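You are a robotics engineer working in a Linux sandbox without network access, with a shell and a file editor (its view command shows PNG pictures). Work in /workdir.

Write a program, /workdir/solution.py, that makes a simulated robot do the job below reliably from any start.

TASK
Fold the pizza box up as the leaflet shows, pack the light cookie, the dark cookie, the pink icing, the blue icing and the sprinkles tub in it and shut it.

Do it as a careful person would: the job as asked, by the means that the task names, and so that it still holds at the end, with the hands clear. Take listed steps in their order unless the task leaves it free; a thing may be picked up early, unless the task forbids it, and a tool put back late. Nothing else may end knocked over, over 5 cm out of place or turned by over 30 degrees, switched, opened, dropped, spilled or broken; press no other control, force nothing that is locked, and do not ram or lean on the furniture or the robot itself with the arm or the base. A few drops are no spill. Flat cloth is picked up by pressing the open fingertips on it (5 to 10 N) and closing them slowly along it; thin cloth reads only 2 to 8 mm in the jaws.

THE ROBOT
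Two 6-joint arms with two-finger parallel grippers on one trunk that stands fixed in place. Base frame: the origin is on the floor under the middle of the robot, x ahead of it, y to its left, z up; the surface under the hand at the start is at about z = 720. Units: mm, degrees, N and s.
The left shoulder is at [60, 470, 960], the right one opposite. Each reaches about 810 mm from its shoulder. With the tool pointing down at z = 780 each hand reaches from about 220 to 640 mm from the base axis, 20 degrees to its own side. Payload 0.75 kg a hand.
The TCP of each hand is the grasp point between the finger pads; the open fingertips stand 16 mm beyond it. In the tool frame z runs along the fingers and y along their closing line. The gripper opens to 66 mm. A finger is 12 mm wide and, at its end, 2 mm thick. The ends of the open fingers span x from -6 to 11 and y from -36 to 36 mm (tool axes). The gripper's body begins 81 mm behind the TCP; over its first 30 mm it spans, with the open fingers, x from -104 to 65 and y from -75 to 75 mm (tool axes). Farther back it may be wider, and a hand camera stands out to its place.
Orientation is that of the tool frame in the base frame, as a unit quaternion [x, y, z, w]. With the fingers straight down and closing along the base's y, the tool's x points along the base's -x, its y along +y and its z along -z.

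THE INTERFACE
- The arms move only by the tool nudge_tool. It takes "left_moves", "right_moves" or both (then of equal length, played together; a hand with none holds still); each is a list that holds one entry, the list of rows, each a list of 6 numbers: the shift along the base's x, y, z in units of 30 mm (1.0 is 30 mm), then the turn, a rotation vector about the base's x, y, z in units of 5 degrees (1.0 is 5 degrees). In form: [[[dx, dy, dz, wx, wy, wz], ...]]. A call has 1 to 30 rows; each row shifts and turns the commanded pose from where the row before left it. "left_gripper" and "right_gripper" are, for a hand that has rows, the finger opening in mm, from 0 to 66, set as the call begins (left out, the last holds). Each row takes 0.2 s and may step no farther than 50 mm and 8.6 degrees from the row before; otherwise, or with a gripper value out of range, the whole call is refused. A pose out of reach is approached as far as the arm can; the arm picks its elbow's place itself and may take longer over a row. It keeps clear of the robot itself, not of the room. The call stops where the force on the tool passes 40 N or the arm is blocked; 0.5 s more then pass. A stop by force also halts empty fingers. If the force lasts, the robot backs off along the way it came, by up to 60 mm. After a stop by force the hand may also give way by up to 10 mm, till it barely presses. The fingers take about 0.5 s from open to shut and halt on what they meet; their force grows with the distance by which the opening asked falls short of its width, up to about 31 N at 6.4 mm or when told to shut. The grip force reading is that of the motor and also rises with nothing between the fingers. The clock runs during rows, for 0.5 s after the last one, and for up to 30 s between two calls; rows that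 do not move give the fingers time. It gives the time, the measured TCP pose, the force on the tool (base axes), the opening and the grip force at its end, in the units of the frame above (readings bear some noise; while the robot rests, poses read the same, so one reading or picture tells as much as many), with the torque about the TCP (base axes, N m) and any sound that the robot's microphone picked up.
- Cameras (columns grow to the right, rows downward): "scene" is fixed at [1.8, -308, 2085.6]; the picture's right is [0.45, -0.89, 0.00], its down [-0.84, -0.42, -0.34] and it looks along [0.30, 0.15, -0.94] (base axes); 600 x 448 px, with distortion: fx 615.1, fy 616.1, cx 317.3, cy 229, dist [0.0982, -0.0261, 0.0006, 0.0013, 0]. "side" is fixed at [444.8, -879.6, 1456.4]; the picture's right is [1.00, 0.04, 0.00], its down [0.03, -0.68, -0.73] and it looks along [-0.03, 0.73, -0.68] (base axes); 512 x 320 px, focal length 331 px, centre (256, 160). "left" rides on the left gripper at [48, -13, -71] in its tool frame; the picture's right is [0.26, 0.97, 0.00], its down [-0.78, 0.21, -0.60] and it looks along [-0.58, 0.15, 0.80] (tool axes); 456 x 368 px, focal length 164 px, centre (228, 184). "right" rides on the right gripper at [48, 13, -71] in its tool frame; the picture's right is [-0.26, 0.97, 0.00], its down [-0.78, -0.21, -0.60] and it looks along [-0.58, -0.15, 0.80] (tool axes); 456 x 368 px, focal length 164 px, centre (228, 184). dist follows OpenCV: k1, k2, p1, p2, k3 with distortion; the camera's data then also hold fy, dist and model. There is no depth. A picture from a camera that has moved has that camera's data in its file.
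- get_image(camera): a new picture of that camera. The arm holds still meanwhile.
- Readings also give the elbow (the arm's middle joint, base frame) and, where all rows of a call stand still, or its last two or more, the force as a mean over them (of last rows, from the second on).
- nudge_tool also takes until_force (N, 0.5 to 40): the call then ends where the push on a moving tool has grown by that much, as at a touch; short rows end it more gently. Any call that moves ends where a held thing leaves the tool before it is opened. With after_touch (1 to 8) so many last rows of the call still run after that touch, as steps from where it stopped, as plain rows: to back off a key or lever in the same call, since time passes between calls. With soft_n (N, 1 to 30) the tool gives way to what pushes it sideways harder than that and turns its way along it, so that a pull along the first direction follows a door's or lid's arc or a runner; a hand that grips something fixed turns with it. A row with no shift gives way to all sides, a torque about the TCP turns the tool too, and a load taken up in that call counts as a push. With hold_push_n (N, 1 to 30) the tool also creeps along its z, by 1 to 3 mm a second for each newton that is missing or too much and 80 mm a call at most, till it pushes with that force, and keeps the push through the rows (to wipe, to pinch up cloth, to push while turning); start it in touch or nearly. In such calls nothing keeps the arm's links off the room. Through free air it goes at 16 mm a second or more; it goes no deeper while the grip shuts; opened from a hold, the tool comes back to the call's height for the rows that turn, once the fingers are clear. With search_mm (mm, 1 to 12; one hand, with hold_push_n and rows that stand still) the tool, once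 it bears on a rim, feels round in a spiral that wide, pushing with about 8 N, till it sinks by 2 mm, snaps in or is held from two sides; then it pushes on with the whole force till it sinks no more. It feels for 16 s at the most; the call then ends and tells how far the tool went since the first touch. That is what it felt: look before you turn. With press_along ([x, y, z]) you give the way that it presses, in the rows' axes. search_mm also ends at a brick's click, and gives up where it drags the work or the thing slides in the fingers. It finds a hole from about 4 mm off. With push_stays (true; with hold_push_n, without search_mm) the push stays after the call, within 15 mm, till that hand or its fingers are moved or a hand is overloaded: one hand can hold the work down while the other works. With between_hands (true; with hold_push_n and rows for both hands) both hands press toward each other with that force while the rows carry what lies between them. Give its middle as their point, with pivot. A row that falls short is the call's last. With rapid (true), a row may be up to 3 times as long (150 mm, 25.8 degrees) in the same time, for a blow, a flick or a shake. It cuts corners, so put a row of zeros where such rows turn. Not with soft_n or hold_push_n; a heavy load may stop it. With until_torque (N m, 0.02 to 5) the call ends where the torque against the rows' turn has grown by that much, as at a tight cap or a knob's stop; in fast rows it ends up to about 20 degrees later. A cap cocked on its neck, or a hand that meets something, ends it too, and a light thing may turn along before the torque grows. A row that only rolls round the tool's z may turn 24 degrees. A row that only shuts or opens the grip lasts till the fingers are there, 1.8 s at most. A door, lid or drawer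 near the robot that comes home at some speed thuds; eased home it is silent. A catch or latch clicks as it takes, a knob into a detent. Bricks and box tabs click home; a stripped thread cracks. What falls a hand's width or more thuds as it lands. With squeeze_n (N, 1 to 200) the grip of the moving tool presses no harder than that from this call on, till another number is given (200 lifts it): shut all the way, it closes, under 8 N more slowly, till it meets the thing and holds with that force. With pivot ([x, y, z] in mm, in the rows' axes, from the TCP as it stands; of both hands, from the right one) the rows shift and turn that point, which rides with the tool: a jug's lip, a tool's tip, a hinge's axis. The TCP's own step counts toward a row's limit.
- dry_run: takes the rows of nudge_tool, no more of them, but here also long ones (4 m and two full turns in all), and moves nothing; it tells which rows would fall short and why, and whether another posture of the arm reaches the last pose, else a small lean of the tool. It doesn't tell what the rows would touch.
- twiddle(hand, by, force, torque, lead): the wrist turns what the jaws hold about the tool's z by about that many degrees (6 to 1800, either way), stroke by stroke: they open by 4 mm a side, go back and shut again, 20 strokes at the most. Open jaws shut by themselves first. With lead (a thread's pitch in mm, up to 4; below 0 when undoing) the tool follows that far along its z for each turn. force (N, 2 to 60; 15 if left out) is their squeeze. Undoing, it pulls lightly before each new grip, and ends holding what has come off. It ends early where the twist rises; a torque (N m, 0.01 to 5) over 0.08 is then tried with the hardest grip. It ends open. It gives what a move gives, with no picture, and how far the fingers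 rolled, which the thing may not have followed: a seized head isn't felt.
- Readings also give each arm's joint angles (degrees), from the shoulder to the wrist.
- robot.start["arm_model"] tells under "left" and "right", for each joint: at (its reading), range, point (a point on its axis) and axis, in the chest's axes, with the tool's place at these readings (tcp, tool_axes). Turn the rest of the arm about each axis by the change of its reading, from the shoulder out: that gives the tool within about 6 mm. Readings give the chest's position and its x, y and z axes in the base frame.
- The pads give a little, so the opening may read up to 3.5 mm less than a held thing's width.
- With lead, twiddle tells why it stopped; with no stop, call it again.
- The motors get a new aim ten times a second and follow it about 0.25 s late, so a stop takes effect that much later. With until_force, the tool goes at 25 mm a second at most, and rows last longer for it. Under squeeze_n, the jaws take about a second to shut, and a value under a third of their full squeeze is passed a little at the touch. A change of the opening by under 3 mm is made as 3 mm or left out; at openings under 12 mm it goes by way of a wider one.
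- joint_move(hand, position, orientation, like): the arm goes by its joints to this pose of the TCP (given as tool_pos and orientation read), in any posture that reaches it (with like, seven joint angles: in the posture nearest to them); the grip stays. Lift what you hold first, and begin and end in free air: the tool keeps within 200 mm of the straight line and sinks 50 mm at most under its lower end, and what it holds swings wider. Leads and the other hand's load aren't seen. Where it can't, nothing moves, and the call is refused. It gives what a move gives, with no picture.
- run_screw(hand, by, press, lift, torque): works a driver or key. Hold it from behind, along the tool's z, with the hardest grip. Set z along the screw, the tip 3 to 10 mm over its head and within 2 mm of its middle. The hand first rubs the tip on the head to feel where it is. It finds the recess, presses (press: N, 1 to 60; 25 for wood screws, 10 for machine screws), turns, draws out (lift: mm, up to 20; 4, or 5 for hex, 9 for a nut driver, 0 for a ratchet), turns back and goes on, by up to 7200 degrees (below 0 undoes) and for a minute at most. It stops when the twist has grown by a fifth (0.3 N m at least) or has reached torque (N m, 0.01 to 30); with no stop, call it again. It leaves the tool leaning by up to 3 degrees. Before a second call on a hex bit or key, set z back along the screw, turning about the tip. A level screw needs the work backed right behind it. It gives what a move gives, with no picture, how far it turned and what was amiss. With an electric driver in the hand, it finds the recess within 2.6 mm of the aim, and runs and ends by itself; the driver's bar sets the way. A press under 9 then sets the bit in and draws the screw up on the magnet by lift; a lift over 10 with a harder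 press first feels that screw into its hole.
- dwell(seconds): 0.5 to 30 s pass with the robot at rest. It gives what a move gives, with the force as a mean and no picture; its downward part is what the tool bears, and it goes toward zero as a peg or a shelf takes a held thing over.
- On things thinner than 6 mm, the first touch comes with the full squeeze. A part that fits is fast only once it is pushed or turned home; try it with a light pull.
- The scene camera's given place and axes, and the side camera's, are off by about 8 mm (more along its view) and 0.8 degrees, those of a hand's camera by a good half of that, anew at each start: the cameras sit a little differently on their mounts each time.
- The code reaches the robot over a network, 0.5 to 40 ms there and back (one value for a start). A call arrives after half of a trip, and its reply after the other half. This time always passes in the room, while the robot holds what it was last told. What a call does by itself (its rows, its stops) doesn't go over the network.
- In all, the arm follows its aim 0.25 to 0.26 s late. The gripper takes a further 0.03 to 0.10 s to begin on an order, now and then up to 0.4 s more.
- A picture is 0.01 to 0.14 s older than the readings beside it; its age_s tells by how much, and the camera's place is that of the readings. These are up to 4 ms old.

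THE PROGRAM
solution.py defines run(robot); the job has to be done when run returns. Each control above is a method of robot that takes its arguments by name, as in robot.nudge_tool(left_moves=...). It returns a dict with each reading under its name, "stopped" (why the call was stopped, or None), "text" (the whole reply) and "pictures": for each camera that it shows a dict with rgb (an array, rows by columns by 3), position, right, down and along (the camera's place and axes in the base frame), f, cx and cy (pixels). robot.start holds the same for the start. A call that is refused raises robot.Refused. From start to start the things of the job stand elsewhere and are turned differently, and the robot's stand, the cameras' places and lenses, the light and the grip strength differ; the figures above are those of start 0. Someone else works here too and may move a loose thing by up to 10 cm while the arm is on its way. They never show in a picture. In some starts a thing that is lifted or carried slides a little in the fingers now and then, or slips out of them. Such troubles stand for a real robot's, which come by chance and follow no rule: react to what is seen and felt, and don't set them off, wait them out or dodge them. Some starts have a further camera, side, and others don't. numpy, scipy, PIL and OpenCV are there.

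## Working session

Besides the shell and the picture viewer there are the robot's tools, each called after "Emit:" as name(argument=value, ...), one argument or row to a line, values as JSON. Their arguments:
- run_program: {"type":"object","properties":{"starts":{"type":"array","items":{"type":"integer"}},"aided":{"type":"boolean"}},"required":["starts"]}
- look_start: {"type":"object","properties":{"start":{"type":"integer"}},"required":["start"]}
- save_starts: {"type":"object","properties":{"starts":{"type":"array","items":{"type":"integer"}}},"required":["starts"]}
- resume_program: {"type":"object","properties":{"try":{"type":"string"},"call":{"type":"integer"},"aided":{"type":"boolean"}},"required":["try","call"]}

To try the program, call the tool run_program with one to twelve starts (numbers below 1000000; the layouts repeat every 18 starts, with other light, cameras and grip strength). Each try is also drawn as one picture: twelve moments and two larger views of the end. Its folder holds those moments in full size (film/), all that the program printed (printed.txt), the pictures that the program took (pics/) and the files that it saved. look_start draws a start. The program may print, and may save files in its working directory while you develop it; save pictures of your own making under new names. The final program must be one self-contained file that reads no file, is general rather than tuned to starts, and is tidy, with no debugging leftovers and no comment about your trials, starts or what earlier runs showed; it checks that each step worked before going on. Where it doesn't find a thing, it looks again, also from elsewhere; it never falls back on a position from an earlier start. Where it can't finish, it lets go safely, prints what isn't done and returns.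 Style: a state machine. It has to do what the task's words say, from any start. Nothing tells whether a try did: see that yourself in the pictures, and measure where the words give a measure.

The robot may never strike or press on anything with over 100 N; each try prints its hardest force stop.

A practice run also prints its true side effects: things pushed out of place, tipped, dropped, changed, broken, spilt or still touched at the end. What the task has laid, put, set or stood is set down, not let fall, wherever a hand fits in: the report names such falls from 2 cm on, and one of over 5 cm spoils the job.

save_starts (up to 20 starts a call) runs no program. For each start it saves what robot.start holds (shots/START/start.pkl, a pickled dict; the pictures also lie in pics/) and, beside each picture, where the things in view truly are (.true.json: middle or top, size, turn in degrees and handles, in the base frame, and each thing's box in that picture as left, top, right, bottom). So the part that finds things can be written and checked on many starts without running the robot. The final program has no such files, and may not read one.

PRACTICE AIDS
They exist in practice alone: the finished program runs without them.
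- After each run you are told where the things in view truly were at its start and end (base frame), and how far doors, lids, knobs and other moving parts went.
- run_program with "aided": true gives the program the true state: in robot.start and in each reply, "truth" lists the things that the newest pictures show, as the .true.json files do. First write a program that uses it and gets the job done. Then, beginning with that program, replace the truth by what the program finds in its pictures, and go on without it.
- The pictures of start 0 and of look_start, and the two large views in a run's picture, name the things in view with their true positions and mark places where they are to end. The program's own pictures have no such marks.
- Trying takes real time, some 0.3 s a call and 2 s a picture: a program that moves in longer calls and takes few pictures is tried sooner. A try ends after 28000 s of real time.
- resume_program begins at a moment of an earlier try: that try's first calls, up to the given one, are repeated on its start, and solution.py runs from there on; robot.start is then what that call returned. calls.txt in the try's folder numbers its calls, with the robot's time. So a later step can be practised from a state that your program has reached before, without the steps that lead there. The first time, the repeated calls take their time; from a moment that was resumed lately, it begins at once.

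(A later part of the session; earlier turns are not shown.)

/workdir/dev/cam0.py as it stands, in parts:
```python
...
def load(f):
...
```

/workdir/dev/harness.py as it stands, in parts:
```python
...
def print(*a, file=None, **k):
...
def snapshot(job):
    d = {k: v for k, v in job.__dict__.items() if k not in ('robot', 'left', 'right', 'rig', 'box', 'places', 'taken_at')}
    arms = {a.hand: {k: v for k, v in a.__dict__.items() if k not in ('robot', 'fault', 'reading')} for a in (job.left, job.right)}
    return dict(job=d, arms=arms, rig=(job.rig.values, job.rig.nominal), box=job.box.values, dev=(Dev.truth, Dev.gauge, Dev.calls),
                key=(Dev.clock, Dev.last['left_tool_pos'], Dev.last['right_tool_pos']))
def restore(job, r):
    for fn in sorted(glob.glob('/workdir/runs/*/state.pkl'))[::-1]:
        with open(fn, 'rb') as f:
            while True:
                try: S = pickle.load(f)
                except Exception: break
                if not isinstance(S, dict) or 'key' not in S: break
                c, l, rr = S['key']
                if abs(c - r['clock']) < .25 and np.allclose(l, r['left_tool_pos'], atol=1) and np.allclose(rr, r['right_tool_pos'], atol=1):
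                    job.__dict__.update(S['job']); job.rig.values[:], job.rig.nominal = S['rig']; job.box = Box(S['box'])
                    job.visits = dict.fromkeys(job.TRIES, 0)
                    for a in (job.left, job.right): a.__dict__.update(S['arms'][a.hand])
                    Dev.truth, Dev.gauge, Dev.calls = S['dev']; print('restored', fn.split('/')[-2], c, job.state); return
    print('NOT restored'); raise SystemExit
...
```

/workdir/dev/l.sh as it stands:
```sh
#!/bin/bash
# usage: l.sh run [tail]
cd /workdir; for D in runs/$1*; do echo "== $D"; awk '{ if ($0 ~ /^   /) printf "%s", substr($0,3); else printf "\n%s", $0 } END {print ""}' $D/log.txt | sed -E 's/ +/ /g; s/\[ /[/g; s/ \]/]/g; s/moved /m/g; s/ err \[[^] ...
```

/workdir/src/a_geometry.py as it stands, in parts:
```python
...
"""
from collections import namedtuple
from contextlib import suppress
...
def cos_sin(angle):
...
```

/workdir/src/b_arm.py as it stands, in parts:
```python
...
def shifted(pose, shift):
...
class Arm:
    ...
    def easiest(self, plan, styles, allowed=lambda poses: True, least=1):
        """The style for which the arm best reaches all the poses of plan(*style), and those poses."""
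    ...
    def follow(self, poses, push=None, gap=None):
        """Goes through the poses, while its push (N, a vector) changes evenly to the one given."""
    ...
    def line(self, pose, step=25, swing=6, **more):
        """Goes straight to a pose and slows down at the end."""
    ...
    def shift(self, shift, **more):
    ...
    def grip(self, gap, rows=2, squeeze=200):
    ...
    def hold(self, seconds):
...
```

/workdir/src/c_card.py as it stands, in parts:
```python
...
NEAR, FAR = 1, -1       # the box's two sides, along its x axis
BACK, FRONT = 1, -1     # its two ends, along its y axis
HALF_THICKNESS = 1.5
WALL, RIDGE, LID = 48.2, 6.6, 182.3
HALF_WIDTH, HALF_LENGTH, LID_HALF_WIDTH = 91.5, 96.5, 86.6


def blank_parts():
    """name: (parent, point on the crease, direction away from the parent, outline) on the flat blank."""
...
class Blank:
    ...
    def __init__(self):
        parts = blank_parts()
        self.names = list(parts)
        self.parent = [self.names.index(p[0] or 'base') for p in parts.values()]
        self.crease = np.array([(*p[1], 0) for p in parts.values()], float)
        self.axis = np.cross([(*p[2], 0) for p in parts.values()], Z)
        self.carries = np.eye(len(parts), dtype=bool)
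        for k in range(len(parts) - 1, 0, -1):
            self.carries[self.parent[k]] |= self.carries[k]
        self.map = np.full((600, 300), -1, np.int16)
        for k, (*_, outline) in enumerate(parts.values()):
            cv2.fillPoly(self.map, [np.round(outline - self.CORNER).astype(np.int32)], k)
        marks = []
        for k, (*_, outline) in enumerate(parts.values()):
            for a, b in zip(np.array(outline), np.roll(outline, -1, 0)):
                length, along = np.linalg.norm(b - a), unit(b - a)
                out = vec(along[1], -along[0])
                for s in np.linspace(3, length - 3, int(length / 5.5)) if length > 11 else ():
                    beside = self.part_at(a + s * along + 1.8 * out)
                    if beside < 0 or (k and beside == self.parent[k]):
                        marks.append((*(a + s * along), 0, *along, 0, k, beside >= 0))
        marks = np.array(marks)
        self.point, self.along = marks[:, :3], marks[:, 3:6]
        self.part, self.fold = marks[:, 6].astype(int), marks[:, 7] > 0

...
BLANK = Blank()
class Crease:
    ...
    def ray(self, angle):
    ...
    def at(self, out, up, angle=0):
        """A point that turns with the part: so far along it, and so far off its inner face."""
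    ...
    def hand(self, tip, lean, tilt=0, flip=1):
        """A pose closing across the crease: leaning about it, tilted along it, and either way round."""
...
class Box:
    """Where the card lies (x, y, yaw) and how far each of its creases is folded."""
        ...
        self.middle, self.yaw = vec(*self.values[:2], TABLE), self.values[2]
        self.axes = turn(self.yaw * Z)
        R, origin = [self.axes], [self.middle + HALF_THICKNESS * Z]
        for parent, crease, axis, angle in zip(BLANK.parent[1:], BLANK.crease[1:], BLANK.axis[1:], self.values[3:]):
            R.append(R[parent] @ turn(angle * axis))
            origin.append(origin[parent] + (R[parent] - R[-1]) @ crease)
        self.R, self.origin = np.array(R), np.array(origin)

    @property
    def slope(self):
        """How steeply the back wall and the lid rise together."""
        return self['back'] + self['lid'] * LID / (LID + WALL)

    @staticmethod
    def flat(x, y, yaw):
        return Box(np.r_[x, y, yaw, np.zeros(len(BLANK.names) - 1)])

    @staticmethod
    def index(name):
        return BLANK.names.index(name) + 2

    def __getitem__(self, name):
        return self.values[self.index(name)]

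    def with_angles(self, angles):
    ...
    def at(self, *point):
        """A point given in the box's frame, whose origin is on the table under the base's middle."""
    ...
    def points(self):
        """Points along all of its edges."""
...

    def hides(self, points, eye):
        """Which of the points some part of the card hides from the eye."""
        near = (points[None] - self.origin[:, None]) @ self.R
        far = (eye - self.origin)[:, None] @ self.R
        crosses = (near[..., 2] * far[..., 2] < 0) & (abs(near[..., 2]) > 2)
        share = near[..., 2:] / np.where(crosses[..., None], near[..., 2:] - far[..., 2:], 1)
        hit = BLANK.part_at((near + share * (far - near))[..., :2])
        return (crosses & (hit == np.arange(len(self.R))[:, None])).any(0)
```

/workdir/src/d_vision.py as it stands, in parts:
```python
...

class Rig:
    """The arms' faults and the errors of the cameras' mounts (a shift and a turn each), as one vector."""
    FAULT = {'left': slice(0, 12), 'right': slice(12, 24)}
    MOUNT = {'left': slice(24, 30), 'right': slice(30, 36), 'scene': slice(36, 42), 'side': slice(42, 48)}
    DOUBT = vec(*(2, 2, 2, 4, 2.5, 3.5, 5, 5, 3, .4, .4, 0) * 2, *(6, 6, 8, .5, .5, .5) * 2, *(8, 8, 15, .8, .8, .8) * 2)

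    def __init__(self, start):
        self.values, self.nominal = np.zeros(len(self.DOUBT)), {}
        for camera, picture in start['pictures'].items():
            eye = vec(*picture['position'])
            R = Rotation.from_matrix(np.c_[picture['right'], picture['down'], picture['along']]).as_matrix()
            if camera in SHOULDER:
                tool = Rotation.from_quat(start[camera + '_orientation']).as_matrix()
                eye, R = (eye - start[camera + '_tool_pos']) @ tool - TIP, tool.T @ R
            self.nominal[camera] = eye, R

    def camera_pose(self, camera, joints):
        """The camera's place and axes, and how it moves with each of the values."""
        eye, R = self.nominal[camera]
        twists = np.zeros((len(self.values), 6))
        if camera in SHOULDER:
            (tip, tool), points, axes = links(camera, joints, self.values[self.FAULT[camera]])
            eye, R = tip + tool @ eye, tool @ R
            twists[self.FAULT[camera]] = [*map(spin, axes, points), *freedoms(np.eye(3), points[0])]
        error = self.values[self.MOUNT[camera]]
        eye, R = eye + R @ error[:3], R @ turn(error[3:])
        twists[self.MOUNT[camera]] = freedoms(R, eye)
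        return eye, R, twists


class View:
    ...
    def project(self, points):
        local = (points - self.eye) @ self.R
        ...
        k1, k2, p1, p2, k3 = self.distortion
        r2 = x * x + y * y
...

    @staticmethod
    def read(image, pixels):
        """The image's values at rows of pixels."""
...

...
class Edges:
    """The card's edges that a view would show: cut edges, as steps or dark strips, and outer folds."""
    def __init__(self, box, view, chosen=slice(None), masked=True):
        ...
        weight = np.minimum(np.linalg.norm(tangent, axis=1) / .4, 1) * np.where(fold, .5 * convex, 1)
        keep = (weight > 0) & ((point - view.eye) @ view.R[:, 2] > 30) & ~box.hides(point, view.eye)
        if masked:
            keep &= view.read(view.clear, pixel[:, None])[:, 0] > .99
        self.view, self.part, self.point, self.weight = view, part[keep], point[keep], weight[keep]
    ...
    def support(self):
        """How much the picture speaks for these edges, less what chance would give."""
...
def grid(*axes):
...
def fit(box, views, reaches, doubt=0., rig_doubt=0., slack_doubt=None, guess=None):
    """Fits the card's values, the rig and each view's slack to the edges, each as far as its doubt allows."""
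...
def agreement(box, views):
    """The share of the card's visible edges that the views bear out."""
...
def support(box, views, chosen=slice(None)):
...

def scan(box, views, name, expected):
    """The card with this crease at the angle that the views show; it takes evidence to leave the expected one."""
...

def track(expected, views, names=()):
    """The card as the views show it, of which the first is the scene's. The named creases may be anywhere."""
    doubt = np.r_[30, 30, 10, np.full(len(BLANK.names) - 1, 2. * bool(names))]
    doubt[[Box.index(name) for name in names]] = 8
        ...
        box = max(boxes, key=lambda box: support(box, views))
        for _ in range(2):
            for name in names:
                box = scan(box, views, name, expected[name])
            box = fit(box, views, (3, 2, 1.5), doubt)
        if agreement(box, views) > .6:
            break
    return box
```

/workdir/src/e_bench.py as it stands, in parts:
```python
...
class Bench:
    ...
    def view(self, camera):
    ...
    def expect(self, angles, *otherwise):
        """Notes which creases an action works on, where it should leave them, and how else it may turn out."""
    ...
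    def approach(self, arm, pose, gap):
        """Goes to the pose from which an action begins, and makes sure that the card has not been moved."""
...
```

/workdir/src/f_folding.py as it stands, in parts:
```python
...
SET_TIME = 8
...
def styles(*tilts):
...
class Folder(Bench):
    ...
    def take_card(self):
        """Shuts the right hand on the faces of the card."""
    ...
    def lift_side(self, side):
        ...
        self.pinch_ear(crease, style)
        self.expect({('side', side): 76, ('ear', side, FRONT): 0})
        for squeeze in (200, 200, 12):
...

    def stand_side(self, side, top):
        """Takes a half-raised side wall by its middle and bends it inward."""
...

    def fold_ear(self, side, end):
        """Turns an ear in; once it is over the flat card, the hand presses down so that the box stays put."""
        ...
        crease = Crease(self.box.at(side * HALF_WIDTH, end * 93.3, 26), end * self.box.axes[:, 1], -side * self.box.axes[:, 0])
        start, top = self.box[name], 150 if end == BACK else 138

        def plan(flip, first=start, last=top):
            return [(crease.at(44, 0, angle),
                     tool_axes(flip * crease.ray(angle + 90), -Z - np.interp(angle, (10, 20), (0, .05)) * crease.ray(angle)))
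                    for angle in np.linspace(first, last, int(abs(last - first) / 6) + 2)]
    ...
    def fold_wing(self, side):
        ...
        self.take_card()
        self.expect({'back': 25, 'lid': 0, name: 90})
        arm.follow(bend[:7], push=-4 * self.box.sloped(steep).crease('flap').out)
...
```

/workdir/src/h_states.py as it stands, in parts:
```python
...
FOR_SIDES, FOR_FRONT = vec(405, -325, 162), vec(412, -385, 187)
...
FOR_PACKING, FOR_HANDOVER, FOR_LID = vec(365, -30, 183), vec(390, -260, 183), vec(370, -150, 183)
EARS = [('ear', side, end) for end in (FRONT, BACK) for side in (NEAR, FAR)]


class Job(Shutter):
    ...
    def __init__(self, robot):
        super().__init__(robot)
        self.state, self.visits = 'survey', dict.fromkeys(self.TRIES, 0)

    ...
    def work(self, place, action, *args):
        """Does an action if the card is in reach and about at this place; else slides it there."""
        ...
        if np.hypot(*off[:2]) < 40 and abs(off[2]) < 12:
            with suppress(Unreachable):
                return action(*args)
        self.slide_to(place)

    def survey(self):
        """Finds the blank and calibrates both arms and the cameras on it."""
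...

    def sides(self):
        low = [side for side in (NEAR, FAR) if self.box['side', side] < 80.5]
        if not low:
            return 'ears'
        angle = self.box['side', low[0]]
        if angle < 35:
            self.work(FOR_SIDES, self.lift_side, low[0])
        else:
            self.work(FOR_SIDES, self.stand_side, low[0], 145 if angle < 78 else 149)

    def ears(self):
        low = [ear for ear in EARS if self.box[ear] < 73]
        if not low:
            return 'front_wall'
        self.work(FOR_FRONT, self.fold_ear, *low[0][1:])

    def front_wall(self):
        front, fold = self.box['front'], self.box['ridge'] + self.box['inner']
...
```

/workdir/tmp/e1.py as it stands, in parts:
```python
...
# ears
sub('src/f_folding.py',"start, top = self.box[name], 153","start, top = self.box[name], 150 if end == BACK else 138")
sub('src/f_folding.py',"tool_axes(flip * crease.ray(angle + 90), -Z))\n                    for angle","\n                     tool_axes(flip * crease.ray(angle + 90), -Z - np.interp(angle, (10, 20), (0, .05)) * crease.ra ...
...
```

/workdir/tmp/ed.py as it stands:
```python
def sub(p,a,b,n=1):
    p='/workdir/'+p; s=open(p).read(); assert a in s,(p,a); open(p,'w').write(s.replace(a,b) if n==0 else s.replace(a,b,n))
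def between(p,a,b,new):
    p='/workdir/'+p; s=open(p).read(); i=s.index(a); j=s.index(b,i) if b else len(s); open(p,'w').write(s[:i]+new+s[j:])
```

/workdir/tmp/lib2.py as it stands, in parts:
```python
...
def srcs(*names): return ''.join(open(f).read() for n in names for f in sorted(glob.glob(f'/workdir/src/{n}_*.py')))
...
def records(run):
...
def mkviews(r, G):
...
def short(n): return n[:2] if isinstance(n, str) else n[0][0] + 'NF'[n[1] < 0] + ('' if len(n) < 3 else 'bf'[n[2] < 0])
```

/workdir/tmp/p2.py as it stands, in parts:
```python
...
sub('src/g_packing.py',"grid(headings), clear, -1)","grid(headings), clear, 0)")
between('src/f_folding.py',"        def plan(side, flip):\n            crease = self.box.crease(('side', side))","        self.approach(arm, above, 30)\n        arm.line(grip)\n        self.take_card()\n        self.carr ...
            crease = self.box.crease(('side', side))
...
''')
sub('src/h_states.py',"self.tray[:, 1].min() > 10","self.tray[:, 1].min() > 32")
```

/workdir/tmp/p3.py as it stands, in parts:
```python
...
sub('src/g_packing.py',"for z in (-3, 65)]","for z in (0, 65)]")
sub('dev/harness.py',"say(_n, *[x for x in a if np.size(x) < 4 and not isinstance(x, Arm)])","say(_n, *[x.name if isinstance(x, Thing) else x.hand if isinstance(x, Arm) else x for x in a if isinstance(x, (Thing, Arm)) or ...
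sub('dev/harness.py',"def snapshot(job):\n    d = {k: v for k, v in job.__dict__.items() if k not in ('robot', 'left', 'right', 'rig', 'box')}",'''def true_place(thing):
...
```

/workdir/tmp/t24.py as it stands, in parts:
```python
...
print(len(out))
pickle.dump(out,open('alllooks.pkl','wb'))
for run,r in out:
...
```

```bash
cd /workdir/tmp; cat > p4.py <<'E'
from ed import *
between('src/d_vision.py',"def scan(box","def track(",'''def scan(box, views, names, expected):
    """The card with a chain of creases at the angles that the views show; it takes evidence to leave the expected."""
    def score(angles):
        surprise = sum(abs(angle - expected[name]) for name, angle in zip(names, angles))
        return support(box.with_angles(dict(zip(names, angles))), views, chosen) - min(surprise / 4, 6)

    chosen = BLANK.carries[BLANK.names.index(names[0])][BLANK.part] | (BLANK.part == 0)
    ranges = [np.arange(0, 86, 21) if name == 'ridge' else np.arange(-15, 115, 2 + len(names)) for name in names]
    return box.with_angles(dict(zip(names, max([[box[name] for name in names], *grid(*ranges)], key=score))))


''')
between('src/d_vision.py',"        for _ in range(2):\n            for name in names:","        if agreement(box, views) > .6:\n            break",'''        chains = [chain for chain in CHAINS if set(chain) <= set(names)]
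        for sweep in (chains + [[name] for name in names], [[name] for name in names]):
            for chain in sweep:
                box = scan(box, views, chain, expected)
            box = fit(box, views, (3, 2, 1.5), doubt)
''')
sub('src/d_vision.py',"\n\n\nclass Rig:","\nCHAINS = [('front', 'ridge', 'inner'), ('back', 'lid')]\n\n\nclass Rig:")
E
cp ../src/d_vision.py d_vision_old.py; python3 p4.py
cat > t25.py <<'E'
from lib2 import *
from multiprocessing import Pool
import os
exec(srcs('a','b','c')); exec(open(sys.argv[1]).read())
np.set_printoptions(suppress=True,precision=0,linewidth=200)
A=pickle.load(open('alllooks.pkl','rb'))
if len(sys.argv)>2: A=[(a,r) for a,r in A if eval(sys.argv[2])]
def one(k):
    run,r=A[k]; V=mkviews(r,globals()); V=[v for v in V if v.camera=='scene']+[v for v in V if v.camera!='scene']
    t0=time.process_time(); b=track(Box(r['expected']),V,r['names']); e=b.values-r['truth']
    bad=[f"{short(n)}={r['truth'][Box.index(n)]:.0f}({e[Box.index(n)]:+.0f})" for n in r['names'] if abs(e[Box.index(n)])>(9 if n in('ridge','inner') else 4.5)]
    if abs(e[:3]).max()>4: bad.append(str(e[:3]))
    return run[1:].replace('_start','s'),r['calls'],bad,agreement(b,V),time.process_time()-t0
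cv2.setNumThreads(1)
with Pool(2) as p: R=p.map(one,range(len(A)),4)
print('; '.join(f"{a}#{c} {' '.join(b)} a{g:.2f}" for a,c,b,g,t in R if b)); print(sum(bool(x[2]) for x in R),'of',len(R),'max t',max(x[4] for x in R),'min agr',min(x[3] for x in R))
E
export OMP_NUM_THREADS=1 OPENBLAS_NUM_THREADS=1; python3 t25.py d_vision_old.py; echo; python3 t25.py ../src/d_vision.py
```

```text
55s1#164 eNb=-9(+6) a0.93; 55s11#178 sN=85(-5) eNf=-8(+7) eNb=-7(+6) a0.93; 55s11#334 eFf=87(+6) a0.82; 55s11#509 fr=52(+39) ri=57(+31) in=16(+81) ba=-0(+37) li=0(+6) eNb=90(-92) wN=0(-9) sF=84(-11) eFb=85(-20) [ 561. 1108. -185.] a0.52; 55s13#157 sN=86(-9) eNf=-7(+10) eNb=-7(+7) a0.93; 56s1#464 eFf=90(-6) a0.85; 59s1#540 eFf=90(-5) a0.86; 59s11#498 in=19(+10) a0.81; 59s11#525 eFf=90(-8) a0.83; 59s11#590 ba=15(+12) li=-2(-14) [-2. -9. -0.] a0.65; 59s13#540 eFf=90(-5) a0.86; 59s6#157 eNf=-1(+5) a0.84; 59s6#270 eFf=88(+6) a0.77; 59s6#467 ri=43(+30) in=53(+48) eNf=88(+14) eFf=89(+6) a0.73; 59s6#501 in=53(+49) eNf=89(+6) eFf=89(+9) a0.77; 59s6#518 in=53(+48) eNf=89(+6) eFf=90(+5) a0.76; 61s1#212 eNf=-10(+7) eNb=-10(+8) a0.90; 61s1#518 eFf=90(+9) a0.83; 61s3#258 eNf=68(+24) a0.76; 61s6#157 eNf=-1(+5) a0.90; 61s6#272 eFf=89(+6) a0.79; 61s8#167 eNf=-9(+8) eNb=-10(+8) a0.91; 61s8#258 sN=87(-5) eNf=88(+10) a0.78; 61s8#439 eNf=90(-8) eFf=90(+12) a0.82; 62s11#527 fr=25(+8) a0.80; 62s11#546 fr=50(+10) a0.79; 62s11#573 fr=52(-5) ri=2(+54) in=72(-50) a0.83; 62s11#609 fr=56(-7) ri=1(+68) in=43(+63) eFf=81(+14) a0.62; 62s3#462 fr=26(+7) a0.77; 62s3#481 fr=50(+9) a0.77; 62s3#508 ri=30(+23) in=47(-23) a0.82; 62s3#544 ri=30(-27) in=70(+26) eNf=83(-9) eFf=82(-6) a0.71; 62s3#580 ri=24(+58) in=18(+85) eNf=84(+7) eFf=79(+10) a0.59; 62s6#158 sN=87(-9) eNf=-10(+11) eNb=-10(+8) a0.92
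34 of 211 max t 6.401863552 min agr 0.5168680497703149

55s1#164 eNb=-9(+6) a0.93; 55s11#178 sN=85(-5) eNf=-8(+7) eNb=-7(+6) a0.93; 55s11#334 eFf=87(+6) a0.82; 55s11#509 fr=52(+34) ri=57(+26) in=16(+92) ba=-0(+60) li=0(+10) fl=0(-5) sN=85(+6) eNf=88(-7) eNb=90(-91) wN=0(-11) sF=84(-15) eFf=88(-5) eFb=85(-85) [ 564. 1112. -185.] a0.52; 55s13#157 sN=86(-9) eNf=-7(+10) eNb=-7(+7) a0.93; 56s1#464 eFf=90(-5) a0.84; 59s1#512 ri=57(-28) in=18(+29) a0.90; 59s11#498 in=19(+10) a0.81; 59s11#525 ri=80(-16) eFf=90(-8) a0.83; 59s11#590 ba=15(+83) li=-2(+101) wF=91(-33) [-2. -9. -0.] a0.65; 59s13#512 ri=57(-28) in=18(+29) a0.90; 59s6#157 eNf=-1(+5) a0.84; 59s6#270 eFf=88(+6) a0.77; 61s1#212 eNf=-10(+7) eNb=-10(+8) a0.90; 61s1#472 in=14(+84) a0.75; 61s1#518 eFf=90(+9) a0.83; 61s3#258 eNf=68(+24) a0.76; 61s3#427 ri=57(-15) in=14(+16) a0.81; 61s6#157 eNf=-1(+5) a0.90; 61s6#272 eFf=89(+6) a0.79; 61s8#167 eNf=-9(+8) eNb=-10(+8) a0.91; 61s8#258 sN=87(-5) eNf=88(+10) a0.78; 61s8#439 eNf=90(-9) eFf=90(+12) a0.82; 62s11#527 fr=25(+8) a0.80; 62s11#546 fr=50(+10) a0.79; 62s11#573 ri=2(+27) in=72(-24) a0.83; 62s11#609 fr=56(-7) ri=1(+60) in=43(+71) eFf=81(+14) a0.62; 62s3#462 fr=26(+7) a0.77; 62s3#481 fr=50(+9) a0.77; 62s3#508 ri=30(+23) in=47(-23) a0.82; 62s3#544 fr=50(-7) ri=30(+22) in=70(-19) eNf=83(-9) eFf=82(-6) a0.71; 62s3#580 ri=24(+60) in=18(+80) eNf=84(+10) eFf=79(+11) a0.62; 62s6#158 sN=87(-9) eNf=-10(+11) eNb=-10(+8) a0.92
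33 of 211 max t 19.253993232 min agr 0.5223818882513819
```

```bash
cd /workdir/tmp; cat > ov.py <<'E'
from lib2 import *
exec(srcs('a','b','c','d'))
def overlay(r,boxes,size=300,zoom=2.2,centre=(0,-90,30)):
    V=mkviews(r,globals()); row=[]
    for v in V:
        c=v.project(Box(r['truth']).at(*centre)); z=zoom*(1.9 if v.camera=='scene' else 1)
        M=np.array([[z,0,size/2-z*c[0]],[0,z,size/2-z*c[1]]])
        im=cv2.warpAffine(v.rgb,M,(size,size),flags=cv2.INTER_CUBIC)[:,:,::-1].copy()
        for b,col in zip(boxes,((0,160,0),(0,0,255))):
            if b is None: continue
            for p in Edges(Box(b),v).pixel: cv2.circle(im,tuple(np.round(M[:,:2]@p+M[:,2]).astype(int)),1,col,-1)
        row.append(im)
    return np.hstack(row)
if __name__=='__main__':
    rows=[]
    for a in sys.argv[1:]:
        run,c=a.split('#'); r=[x for x in records(run) if x['calls']==int(c) and x['kind']=='look'][0]
        rows+=[overlay(r,[None]),overlay(r,[r['truth'],r['got']])]
    cv2.imwrite('ov.png',np.vstack(rows))
E
python3 ov.py 062_start3#580 062_start11#546
```

```text
(no output)
```

View /workdir/tmp/ov.png

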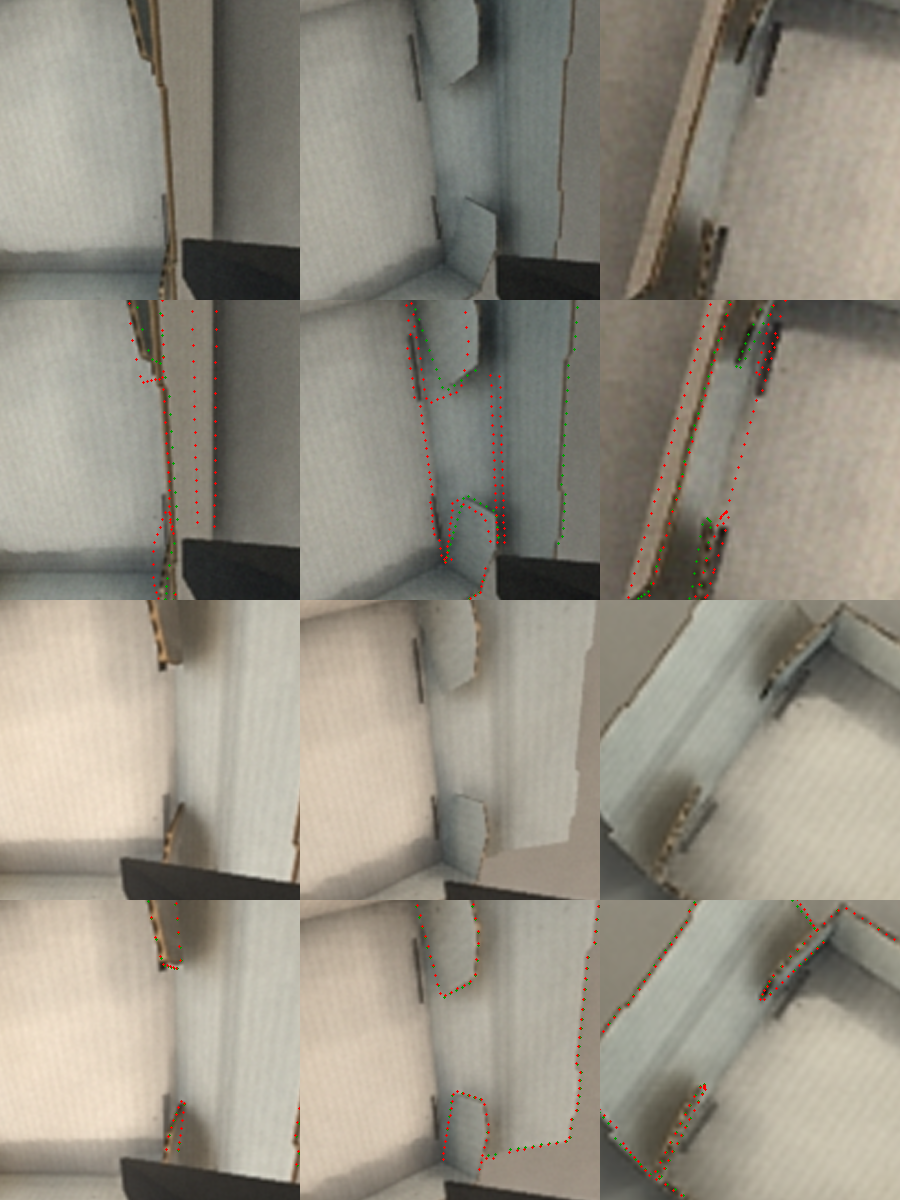

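```bash
cd /workdir/tmp; cat > p5.py <<'E'
from ed import *
sub('src/d_vision.py',"\nCHAINS = [('front', 'ridge', 'inner'), ('back', 'lid')]\n","\nFRONT_WALL = ['front', 'ridge', 'inner']\n")
between('src/d_vision.py',"def scan(box","def track(",'''def scan(box, views, names, expected):
    """The card with a chain of creases at the angles that the views show; it takes evidence to leave the expected."""
    def score(box):
        return support(box, views, chosen) - min(sum(abs(box[name] - expected[name]) for name in names) / 4, 6)

    chosen = BLANK.carries[BLANK.names.index(names[0])][BLANK.part] | (BLANK.part == 0)
    ranges = [np.arange(0, 86, 21) if name == 'ridge' else np.arange(-15, 115, 2 + len(names)) for name in names]
    boxes = (box.with_angles(dict(zip(names, angles))) for angles in grid(*ranges))
    return max([box, *(box for box in boxes if box.can_rest)], key=lambda box: score(box) - 99 * (not box.can_rest))


''')
between('src/d_vision.py',"        chains = [chain","        if agreement(box, views) > .6:\n            break",'''        if set(FRONT_WALL) <= set(names):
            box = scan(box, views, FRONT_WALL, expected)
        for _ in range(2):
            for name in names:
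                box = scan(box, views, [name], expected)
            box = fit(box, views, (3, 2, 1.5), doubt)
''')
sub('src/d_vision.py',"2. * bool(names))]","DRIFT * bool(names))]")
sub('src/d_vision.py',"\nFRONT_WALL =","\nDRIFT = .7\nFRONT_WALL =")
sub('src/c_card.py','''    @staticmethod
    def flat(''','''    @property
    def can_rest(self):
        """Whether the card could stay like this: only what is locked in keeps a tight fold."""
        fold = self['ridge'] + self['inner']
        return (fold > 150 if self['front'] > 72 else fold < 122) and (self['lid'] < 75 or self['back'] > 70)

    @staticmethod
    def flat(''')
E
python3 p5.py; export OMP_NUM_THREADS=1 OPENBLAS_NUM_THREADS=1; python3 t25.py ../src/d_vision.py
```

```text
55s1#164 eNb=-9(+5) a0.93; 55s11#178 sN=85(-5) eNf=-8(+7) eNb=-7(+6) a0.93; 55s11#334 eFf=87(+6) a0.82; 55s11#509 fr=52(+40) ri=57(+26) in=16(+85) ba=-0(+36) li=0(+6) fl=0(+5) eNb=90(-91) wN=0(-9) sF=84(-11) eFb=85(-20) [ 561. 1107. -185.] a0.52; 55s13#157 sN=86(-9) eNf=-7(+10) eNb=-7(+7) a0.92; 56s1#464 eFf=90(-6) a0.85; 59s1#512 ri=57(-28) in=18(+29) a0.90; 59s1#540 eFf=90(+8) a0.76; 59s11#498 ri=57(-9) in=19(+10) a0.82; 59s11#525 eNf=90(-8) eFf=90(+11) a0.78; 59s11#590 ba=15(+12) li=-2(-13) [-2. -9. -0.] a0.66; 59s13#512 ri=57(-28) in=18(+29) a0.90; 59s13#540 eFf=90(+8) a0.76; 59s6#157 eNf=-1(+5) a0.84; 59s6#270 eFf=88(+6) a0.77; 59s6#484 eNf=88(+5) a0.82; 61s1#212 eNf=-10(+7) eNb=-10(+8) a0.90; 61s1#472 fr=52(+40) ri=57(+27) in=14(+89) a0.74; 61s1#518 eNf=90(+9) eFf=90(+9) a0.81; 61s3#258 sN=84(-7) eNf=68(+23) a0.78; 61s3#427 ri=57(-15) in=14(+16) a0.81; 61s6#157 eNf=-1(+5) a0.90; 61s6#272 eFf=89(+6) a0.78; 61s6#493 eFf=90(+10) a0.78; 61s8#167 eNf=-9(+8) eNb=-10(+8) a0.91; 61s8#258 sN=87(-8) eNf=88(+10) a0.78; 61s8#439 eNf=90(-9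) eFf=90(+11) a0.81; 62s11#527 fr=25(+6) a0.81; 62s11#546 fr=50(+8) a0.78; 62s11#573 ri=2(+27) in=72(-24) a0.83; 62s11#609 fr=56(-6) ri=1(+60) in=43(-56) eFf=81(+14) a0.63; 62s3#481 fr=50(+8) a0.76; 62s3#508 ri=30(+25) in=47(-26) a0.74; 62s3#544 ri=30(+23) in=70(-25) eNf=83(-7) a0.78; 62s3#580 ri=24(+16) eFf=79(+11) a0.61; 62s6#158 sN=87(-8) eNf=-10(+11) eNb=-10(+8) a0.92
36 of 211 max t 10.673194601999999 min agr 0.5185497226551421
```

```bash
cd /workdir/tmp; python3 ov.py 061_start1#472 061_start3#258; cat > t26.py <<'E'
from ov import *
np.set_printoptions(suppress=True,precision=0,linewidth=200)
for a,alt in (('061_start1#472',{'front':92,'ridge':84,'inner':103}),('061_start3#258',{('ear',1,-1):92}),('062_start11#609',{'front':50,'ridge':61,'inner':-13})):
    run,c=a.split('#'); r=[x for x in records(run) if x['calls']==int(c) and x['kind']=='look'][0]
    V=mkviews(r,globals()); t=Box(np.r_[r['got'][:3],r['truth'][3:]])
    names=list(alt); ch=BLANK.carries[BLANK.names.index(names[0])][BLANK.part]
    for b in (t,t.with_angles(alt)):
        doubt=np.r_[30,30,10,np.full(len(BLANK.names)-1,.7)]; doubt[[Box.index(n) for n in names]]=8
        s0=[(round(Edges(b,v,ch).support()),round(Edges(b,v,ch).weight.sum())) for v in V]
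        f=fit(b,V,(3,2,1.5),doubt)
        print(a,[v.camera for v in V],s0,[round(f[n]) for n in names],[(round(Edges(f,v,ch).support()),round(Edges(f,v,ch).weight.sum())) for v in V],round(support(f,V)),[round(v.faint,3) for v in V])
E
python3 t26.py
```

```text
061_start1#472 ['right', 'right', 'scene'] [(12, 34), (13, 23), (32, 63)] [52, 56, 16] [(15, 38), (14, 23), (31, 63)] 281 [np.float32(0.045), np.float32(0.043), np.float32(0.051)]
061_start1#472 ['right', 'right', 'scene'] [(-8, 56), (24, 68), (36, 66)] [92, 82, 106] [(-9, 56), (24, 67), (36, 67)] 256 [np.float32(0.045), np.float32(0.043), np.float32(0.051)]
061_start3#258 ['right', 'right', 'scene'] [(3, 12), (2, 21), (11, 22)] [67] [(2, 11), (4, 21), (11, 22)] 237 [np.float32(0.054), np.float32(0.051), np.float32(0.061)]
061_start3#258 ['right', 'right', 'scene'] [(0, 14), (1, 21), (8, 22)] [91] [(1, 14), (0, 21), (9, 22)] 229 [np.float32(0.054), np.float32(0.051), np.float32(0.061)]
062_start11#609 ['right', 'right', 'scene'] [(13, 30), (8, 37), (24, 48)] [56, 1, 45] [(16, 29), (19, 37), (24, 47)] 279 [np.float32(0.045), np.float32(0.048), np.float32(0.047)]
062_start11#609 ['right', 'right', 'scene'] [(6, 30), (14, 40), (25, 49)] [51, 59, -12] [(11, 30), (19, 38), (25, 47)] 273 [np.float32(0.045), np.float32(0.048), np.float32(0.047)]
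```

View /workdir/tmp/ov.png

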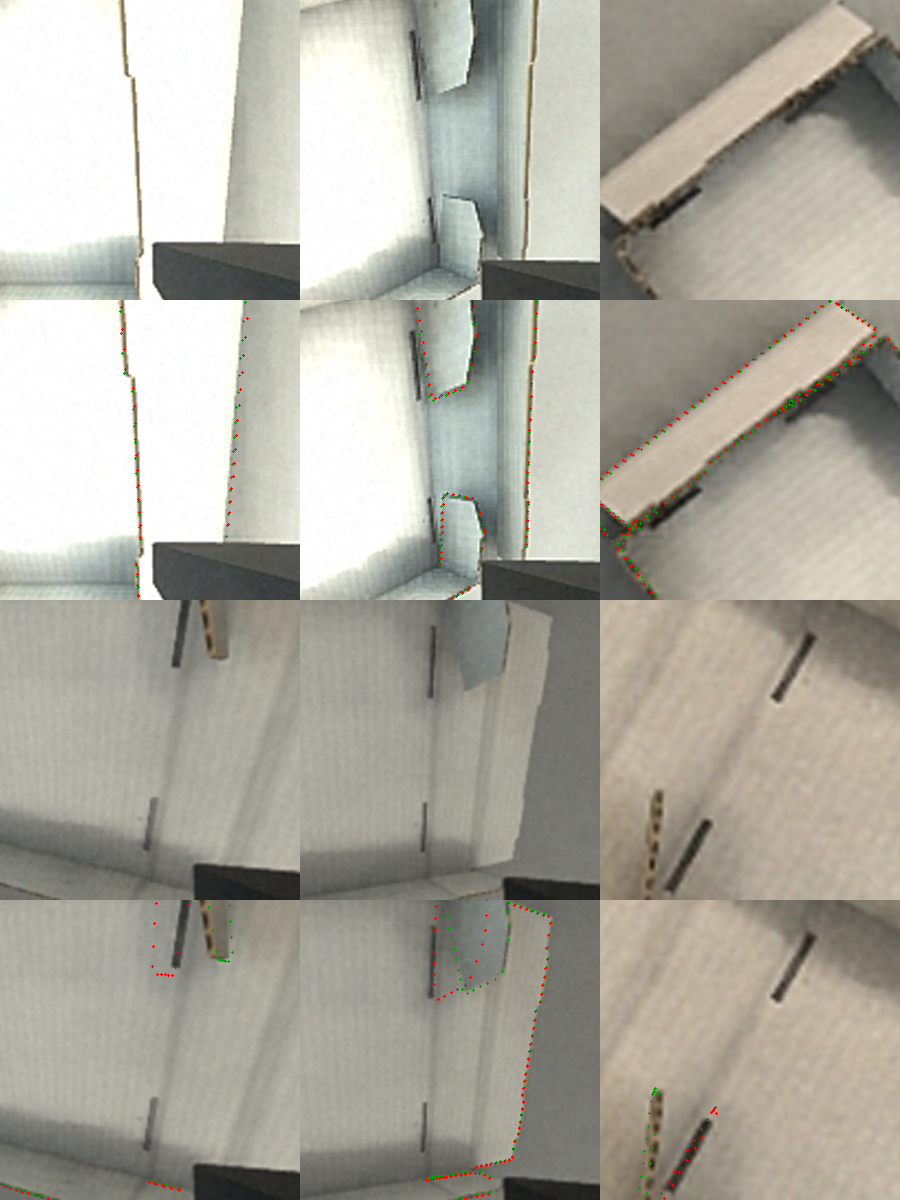

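```bash
cd /workdir/tmp; cat > p6.py <<'E'
from ed import *
between('src/d_vision.py',"def scan(box","def track(",'''def scan(box, views, names, expected):
    """The card with a chain of creases at the angles that the views show; it takes evidence to leave the expected."""
    def score(box, chosen=slice(None)):
        surprise = sum(abs(box[name] - expected[name]) for name in names)
        return support(box, views, chosen) - min(surprise / 4, 6) - 99 * (not box.can_rest)

    carried = BLANK.carries[BLANK.names.index(names[0])][BLANK.part]
    ranges = [np.arange(0, 86, 21) if name == 'ridge' else np.arange(-15, 115, 2 + len(names)) for name in names]
    boxes = [box.with_angles(dict(zip(names, angles))) for angles in grid(*ranges)]
    boxes = sorted((box for box in boxes if box.can_rest), key=lambda box: -score(box, carried))
    return max([box, *boxes[:4 * len(names) ** 2]], key=score)


''')
sub('src/c_card.py','''    def hides(self, points, eye):''','''    def slots_behind(self, points, eye):
        """Which of the points the eye sees against the dark slots in the base."""
        floor = points + (points - eye) * (points[:, 2:] - self.origin[0, 2]) / np.maximum(eye[2] - points[:, 2:], 1)
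        x, y, _ = ((floor - self.middle) @ self.axes).T
        return (abs(abs(x) - 49.5) < 20) & (abs(y + 89.5) < 6)

    def hides(self, points, eye):''')
sub('src/d_vision.py',"        keep = (weight > 0) & ((point - view.eye) @ view.R[:, 2] > 30) & ~box.hides(point, view.eye)\n","        keep = (weight > 0) & ((point - view.eye) @ view.R[:, 2] > 30)\n        keep &= ~box.hides(point, view.eye) & ~box.slots_behind(point, view.eye)\n")
E
python3 p6.py; export OMP_NUM_THREADS=1 OPENBLAS_NUM_THREADS=1; python3 t25.py ../src/d_vision.py
```

```text
55s1#164 eNb=-9(+5) a0.93; 55s11#178 sN=85(-5) eNf=-8(+7) eNb=-7(+6) a0.93; 55s11#334 eFf=87(+5) a0.82; 55s11#509 fr=52(+56) ri=57(+26) in=16(+84) ba=-0(+97) fl=0(-5) sN=85(+7) eNf=88(+5) wN=0(-10) sF=84(-7) eFf=88(-95) eFb=85(-9) wF=0(+107) [ 572. 1241. -176.] a0.54; 55s13#157 sN=86(-9) eNf=-7(+10) eNb=-7(+7) a0.92; 56s1#464 eFf=90(-6) a0.85; 59s1#512 ri=57(-29) in=18(+30) a0.89; 59s1#540 ri=80(-29) in=100(+15) eFf=90(-7) a0.73; 59s11#498 ri=57(-9) in=19(+10) a0.82; 59s11#525 in=99(-16) eNf=90(-7) eFf=90(-6) a0.76; 59s11#590 ba=15(+12) li=-2(-13) [-2. -9. -0.] a0.64; 59s13#512 ri=57(-29) in=18(+30) a0.89; 59s13#540 ri=80(-29) in=100(+15) eFf=90(-7) a0.73; 59s6#157 eNf=-1(+5) a0.84; 59s6#247 eNf=89(-89) a0.78; 59s6#467 ri=43(-11) in=53(+12) a0.82; 61s1#212 eNf=-10(+7) eNb=-10(+8) a0.90; 61s1#472 ri=57(-25) in=14(+26) a0.83; 61s1#518 eFf=90(-6) a0.84; 61s3#427 ri=57(-16) in=14(+16) a0.81; 61s3#471 eFf=90(-7) a0.70; 61s6#157 eNf=-1(+5) a0.84; 61s6#493 ri=80(-22) eNf=90(-10) eFf=90(-7) a0.78; 61s8#167 eNf=-9(+8) eNb=-10(+8) a0.91; 61s8#258 sN=87(-8) eNf=88(-89) a0.81; 61s8#439 eNf=90(-9) eFf=90(-6) a0.81; 62s11#527 fr=25(+6) a0.81; 62s11#546 fr=50(+8) a0.79; 62s11#573 ri=2(+27) in=72(-24) a0.83; 62s11#609 fr=56(-6) ri=1(+60) in=43(-55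) a0.62; 62s3#481 fr=50(+8) a0.77; 62s3#508 ri=30(+25) in=47(-26) a0.73; 62s3#544 ri=30(+14) in=70(-13) a0.83; 62s3#580 ri=24(+35) in=18(-34) a0.61; 62s6#158 sN=87(-8) eNf=-10(+11) eNb=-10(+8) a0.92
35 of 211 max t 12.188519315 min agr 0.5388761751914837
```

```bash
cd /workdir/tmp; cat > p7.py <<'E'
from ed import *
sub('src/c_card.py',"(abs(abs(x) - 49.5) < 20) & (abs(y + 89.5) < 6)","(abs(abs(x) - 49.5) < 19) & (abs(y + 89.5) < 4.5)")
sub('src/c_card.py',"                    if beside < 0 or (k and beside == self.parent[k]):\n","                    in_slit = abs(a[0]) == abs(b[0]) == 94.5\n                    if not in_slit and (beside < 0 or (k and beside == self.parent[k])):\n")
E
python3 p7.py; export OMP_NUM_THREADS=1 OPENBLAS_NUM_THREADS=1; python3 t25.py ../src/d_vision.py
```

```text
55s1#164 eNf=-9(+5) a0.91; 55s11#178 eNf=-8(+9) a0.93; 55s11#303 eFf=79(+6) a0.82; 55s11#509 fr=52(+59) in=16(+79) ba=-0(+110) li=0(-19) sN=85(-14) eNf=88(-93) sF=84(+5) eFf=88(-91) [ 563. 1086.   -5.] a0.54; 55s13#157 sN=86(-9) eNf=-7(+10) eNb=-7(+8) a0.92; 56s1#464 eFf=90(-6) a0.85; 59s1#171 sN=83(-5) eNf=-1(+5) eNb=-1(+7) a0.86; 59s1#512 ri=57(-29) in=18(+30) a0.91; 59s1#540 eNf=90(-6) eFf=90(+9) a0.76; 59s11#498 ri=57(-10) in=19(+10) a0.81; 59s11#525 eNf=90(-6) eFf=90(-7) a0.78; 59s11#590 ba=15(+11) li=-2(-13) [-2. -8. -0.] a0.63; 59s13#171 sN=83(-5) eNf=-1(+5) eNb=-1(+7) a0.86; 59s13#512 ri=57(-29) in=18(+30) a0.91; 59s13#540 eNf=90(-6) eFf=90(+9) a0.76; 59s6#467 ri=43(-12) in=53(+12) a0.82; 59s6#484 ri=54(+9) eNf=88(+7) a0.82; 59s6#501 eNf=89(+6) a0.82; 61s1#212 eNf=-10(+7) eNb=-10(+6) a0.90; 61s1#518 eNf=90(+5) eFf=90(-7) a0.82; 61s3#471 eNf=90(-8) eFf=90(-8) a0.69; 61s6#157 eNb=-1(+5) a0.82; 61s6#493 eNf=90(-8) eFf=90(-7) a0.80; 61s8#167 eNf=-9(+11) eNb=-10(+6) a0.91; 61s8#258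 sN=87(-8) eNf=88(-85) a0.81; 61s8#439 in=99(-10) eNf=90(-9) eFf=90(-5) a0.80; 62s11#527 fr=25(+6) a0.81; 62s11#546 fr=50(+9) a0.79; 62s11#573 fr=52(-5) ri=2(+77) in=72(-76) a0.82; 62s11#609 fr=56(+18) ri=1(+77) in=43(+51) [-10.   3.   2.] a0.55; 62s3#462 fr=26(+5) a0.79; 62s3#481 fr=50(+8) a0.77; 62s3#508 ri=30(+25) in=47(-27) a0.73; 62s3#544 ri=30(+11) in=70(-11) a0.85; 62s3#580 ri=24(+15) in=18(-11) a0.60; 62s6#158 sN=87(-9) eNf=-10(+13) eNb=-10(+8) a0.92
36 of 211 max t 14.025783745999998 min agr 0.5395227484956804
```

```bash
cd /workdir/tmp; dev=../dev; $dev/l.sh 059_start11 | tail -12 | cut -c1-200; sed -i 's/def overlay(r,boxes,size=300,zoom=2.2,centre=(0,-90,30))/def overlay(r,boxes,size=300,zoom=float(os.environ.get("ZM",2.2)),centre=(0,float(os.environ.get("CY",-90)),30))/; s/^from lib2 import \*/from lib2 import *\nimport os/' ov.py; ZM=.8 CY=130 python3 ov.py 059_start11#590
```

```text
#498 lock_front
#509 STOP 1 (right hand): the held thing left the tool; the commanded pose is now the
#515 heard: click, click m[1 -2 0] fr=90(+2) ri=80(-4) in=99(-9) eNf=90(-0) eFf=90(-8) m[-1 -3 0]
#533 tip_over 1 m[9 -8 -5] ba=18(+2)
#552 move_box [365. -222. 167.] m[1 -1 0]
#562 fold_wing -1 m[7 11 -1] ba=15(+12) li=-2(-14) wF=91(-0)
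#590 move_box [405. -205. 190.] m[1 2 -1]
#600 fold_wing 1
wings: the card has been mm[9 3 -3]
#616 fold_wing 1 m[-1 2 0] ba=18(+2) li=-2(-2) wN=90(-1)
#644 fold_flap m[-2 2 0] ba=18(+2) li=-2(-2) fl=69(-1)
#669 end done cpu 58
```

View /workdir/tmp/ov.png

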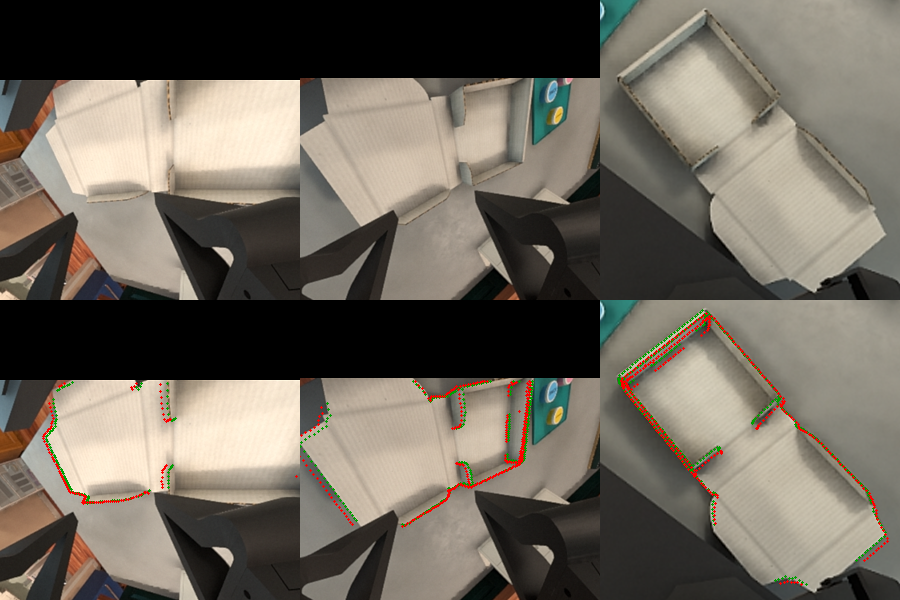

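```bash
cd /workdir/tmp; cat > p8.py <<'E'
from ed import *
sub('src/d_vision.py',"\nDRIFT = .7\n","\n")
sub('src/d_vision.py',"DRIFT * bool(names)",".7 * bool(names)")
sub('src/d_vision.py',"np.arange(0, 86, 21) if name == 'ridge' else np.arange(-15, 115, 2 + len(names)) for name in names]","np.arange(0, 86, 21) if name == 'ridge' else np.arange(-18 if name in EARS else -3, 115, 2 + len(names))\n              for name in names]")
sub('src/h_states.py',"EARS = [('ear', side, end) for end in (FRONT, BACK) for side in (NEAR, FAR)]\n","")
sub('src/d_vision.py',"\nFRONT_WALL = ['front', 'ridge', 'inner']\n","\n")
sub('src/c_card.py',"HALF_WIDTH, HALF_LENGTH, LID_HALF_WIDTH = 91.5, 96.5, 86.6\n","HALF_WIDTH = 91.5\nEARS = [('ear', side, end) for end in (FRONT, BACK) for side in (NEAR, FAR)]\nFRONT_WALL = ['front', 'ridge', 'inner']\n")
sub('src/c_card.py',"WALL, RIDGE, LID = 48.2, 6.6, 182.3","WALL, LID = 48.2, 182.3")
between('src/f_folding.py',"    def stand_side(","    def fold_ear(",'''    def stand_side(self, side):
        """Takes a half-raised side wall by its middle, bends it inward and presses it down with the outer finger."""
        arm, crease = self.right, self.box.crease(('side', side))
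        edge = WALL * cos_sin(self.box['side', side])[0]

        def plan(*style):
            around = crease.hand(crease.at(max(12, edge - 22), 14), -12, *style)
            bend = [crease.hand(crease.at(0, 27, lean) + 6 * crease.out, lean, *style) for lean in np.linspace(-12, 52, 13)]
            return [shifted(around, 60 * Z), around, crease.hand(crease.at(-21, 8), 52, *style)] + bend

        _, (above, around, pressed, *bend) = arm.easiest(plan, styles(0, 12, -12, 22, -22))
        self.approach(arm, above, 60)
        self.expect(*({('side', side): angle, ('ear', side, FRONT): ears, ('ear', side, BACK): ears}
                      for angle, ears in ((89, -12), (83, 0))))
        arm.line(around)
        arm.grip(30)
        arm.line(bend[0], gap=0)
        arm.grip(0)
        arm.grip(7)
        self.take_card()
        arm.follow(bend[1:], push=-4 * Z)
        with suppress(Slipped):
            arm.line(pressed, push=-12 * Z, gap=13)
        arm.hold(SET_TIME + 2)
        arm.follow(bend[:1:-1], push=0 * Z)
        arm.grip(30, rows=3)
        arm.shift(70 * Z)

''')
sub('src/f_folding.py',"start, top = self.box[name], 150 if end == BACK else 138","start, top = self.box[name], 153")
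sub('src/f_folding.py',"-Z - np.interp(angle, (10, 20), (0, .05)) * crease.ray(angle)))","-Z + np.interp(angle, (0, 15, 60, 90), (0, .03, .03, 0)) * crease.ray(angle)))")
sub('src/f_folding.py',"self.expect({'back': 25, 'lid': 0, name: 90})","self.expect({'back': 17, 'lid': -2, name: 90}, {'back': 27})")
sub('src/f_folding.py',"self.expect({('side', side): 76, ('ear', side, FRONT): 0})","self.expect({('side', side): 48, ('ear', side, FRONT): 0}, {('side', side): 77})")
# state machine
between('src/h_states.py',"    def sides(self):","    def front_wall",'''    def sides(self):
        for side in (NEAR, FAR):
            angle = self.box['side', side]
            if angle < 35:
                return self.work(FOR_SIDES, self.lift_side, side)
            if angle < (85, 85, 82, 76)[min(self.goes[self.stand_side, side], 3)]:
                return self.work(FOR_SIDES, self.stand_side, side)
        return 'ears'

    def ears(self):
        for ear in EARS:
            if self.box[ear] < (83 if self.goes[self.fold_ear, *ear[1:]] < 3 else 70):
                return self.work(FOR_FRONT, self.fold_ear, *ear[1:])
        return 'front_wall'

''')
sub('src/h_states.py',"""            with suppress(Unreachable):
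                return action(*args)
""","""            with suppress(Unreachable):
                action(*args)
                self.goes[action, *args] += 1
                return
""")
sub('src/h_states.py',"self.state, self.visits = 'survey', dict.fromkeys(self.TRIES, 0)","self.state, self.visits, self.goes = 'survey', Counter(), Counter()")
sub('src/a_geometry.py',"from collections import namedtuple","from collections import Counter, namedtuple")
sub('dev/harness.py',"'places', 'taken_at')}","'places', 'taken_at', 'goes')}")
sub('dev/harness.py',"job.visits = dict.fromkeys(job.TRIES, 0)","job.visits = Counter()")
E
python3 p8.py; grep -n "HALF_LENGTH\|LID_HALF\|RIDGE" ../src/*.py; python3 dry.py | uniq | cut -c1-1800
```

```text
15 -106 lift_s[1] m10 z17 x492; move_b[405, -331] m26 z71 x558; stand_[1] m12 z-4 x551; lift_s[-1] m6 z17 x647; stand_[-1] m17 z-4 x619; move_b[412, -385] m29 z90 x596; fold_e[1, -1] m14 z93 x483; fold_e[-1, -1] m24 z95 x587; fold_e[1, 1] m14 z93 x505; fold_e[-1, 1] m27 z95 x615; tip_ov[-1] m19 z9 x469; raise_[] m13 z1 x504; roll_f[] m23 z28 x547; lock_f[] m25 z81 x531; level_[] m31 z99 x529; tip_ov[1] m21 z7 x523; move_b[365, -231] m29 z90 x596; fold_w[-1] m10 z17 x553; move_b[405, -227] m22 z69 x592; fold_w[1] m12 z12 x534; move_b[402, -223] m23 z69 x592; fold_f[] m5 z18 x590; packR t14 m11 z55 x529; packR t0 m16 z70 x529; packR t26 m11 z37 x547; packR t14 m16 z55 x529; packR t26 m9 z37 x563; shut_l[] m7 z-8 x549; press_[] m31 z99 x523; -> done 436 2
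```

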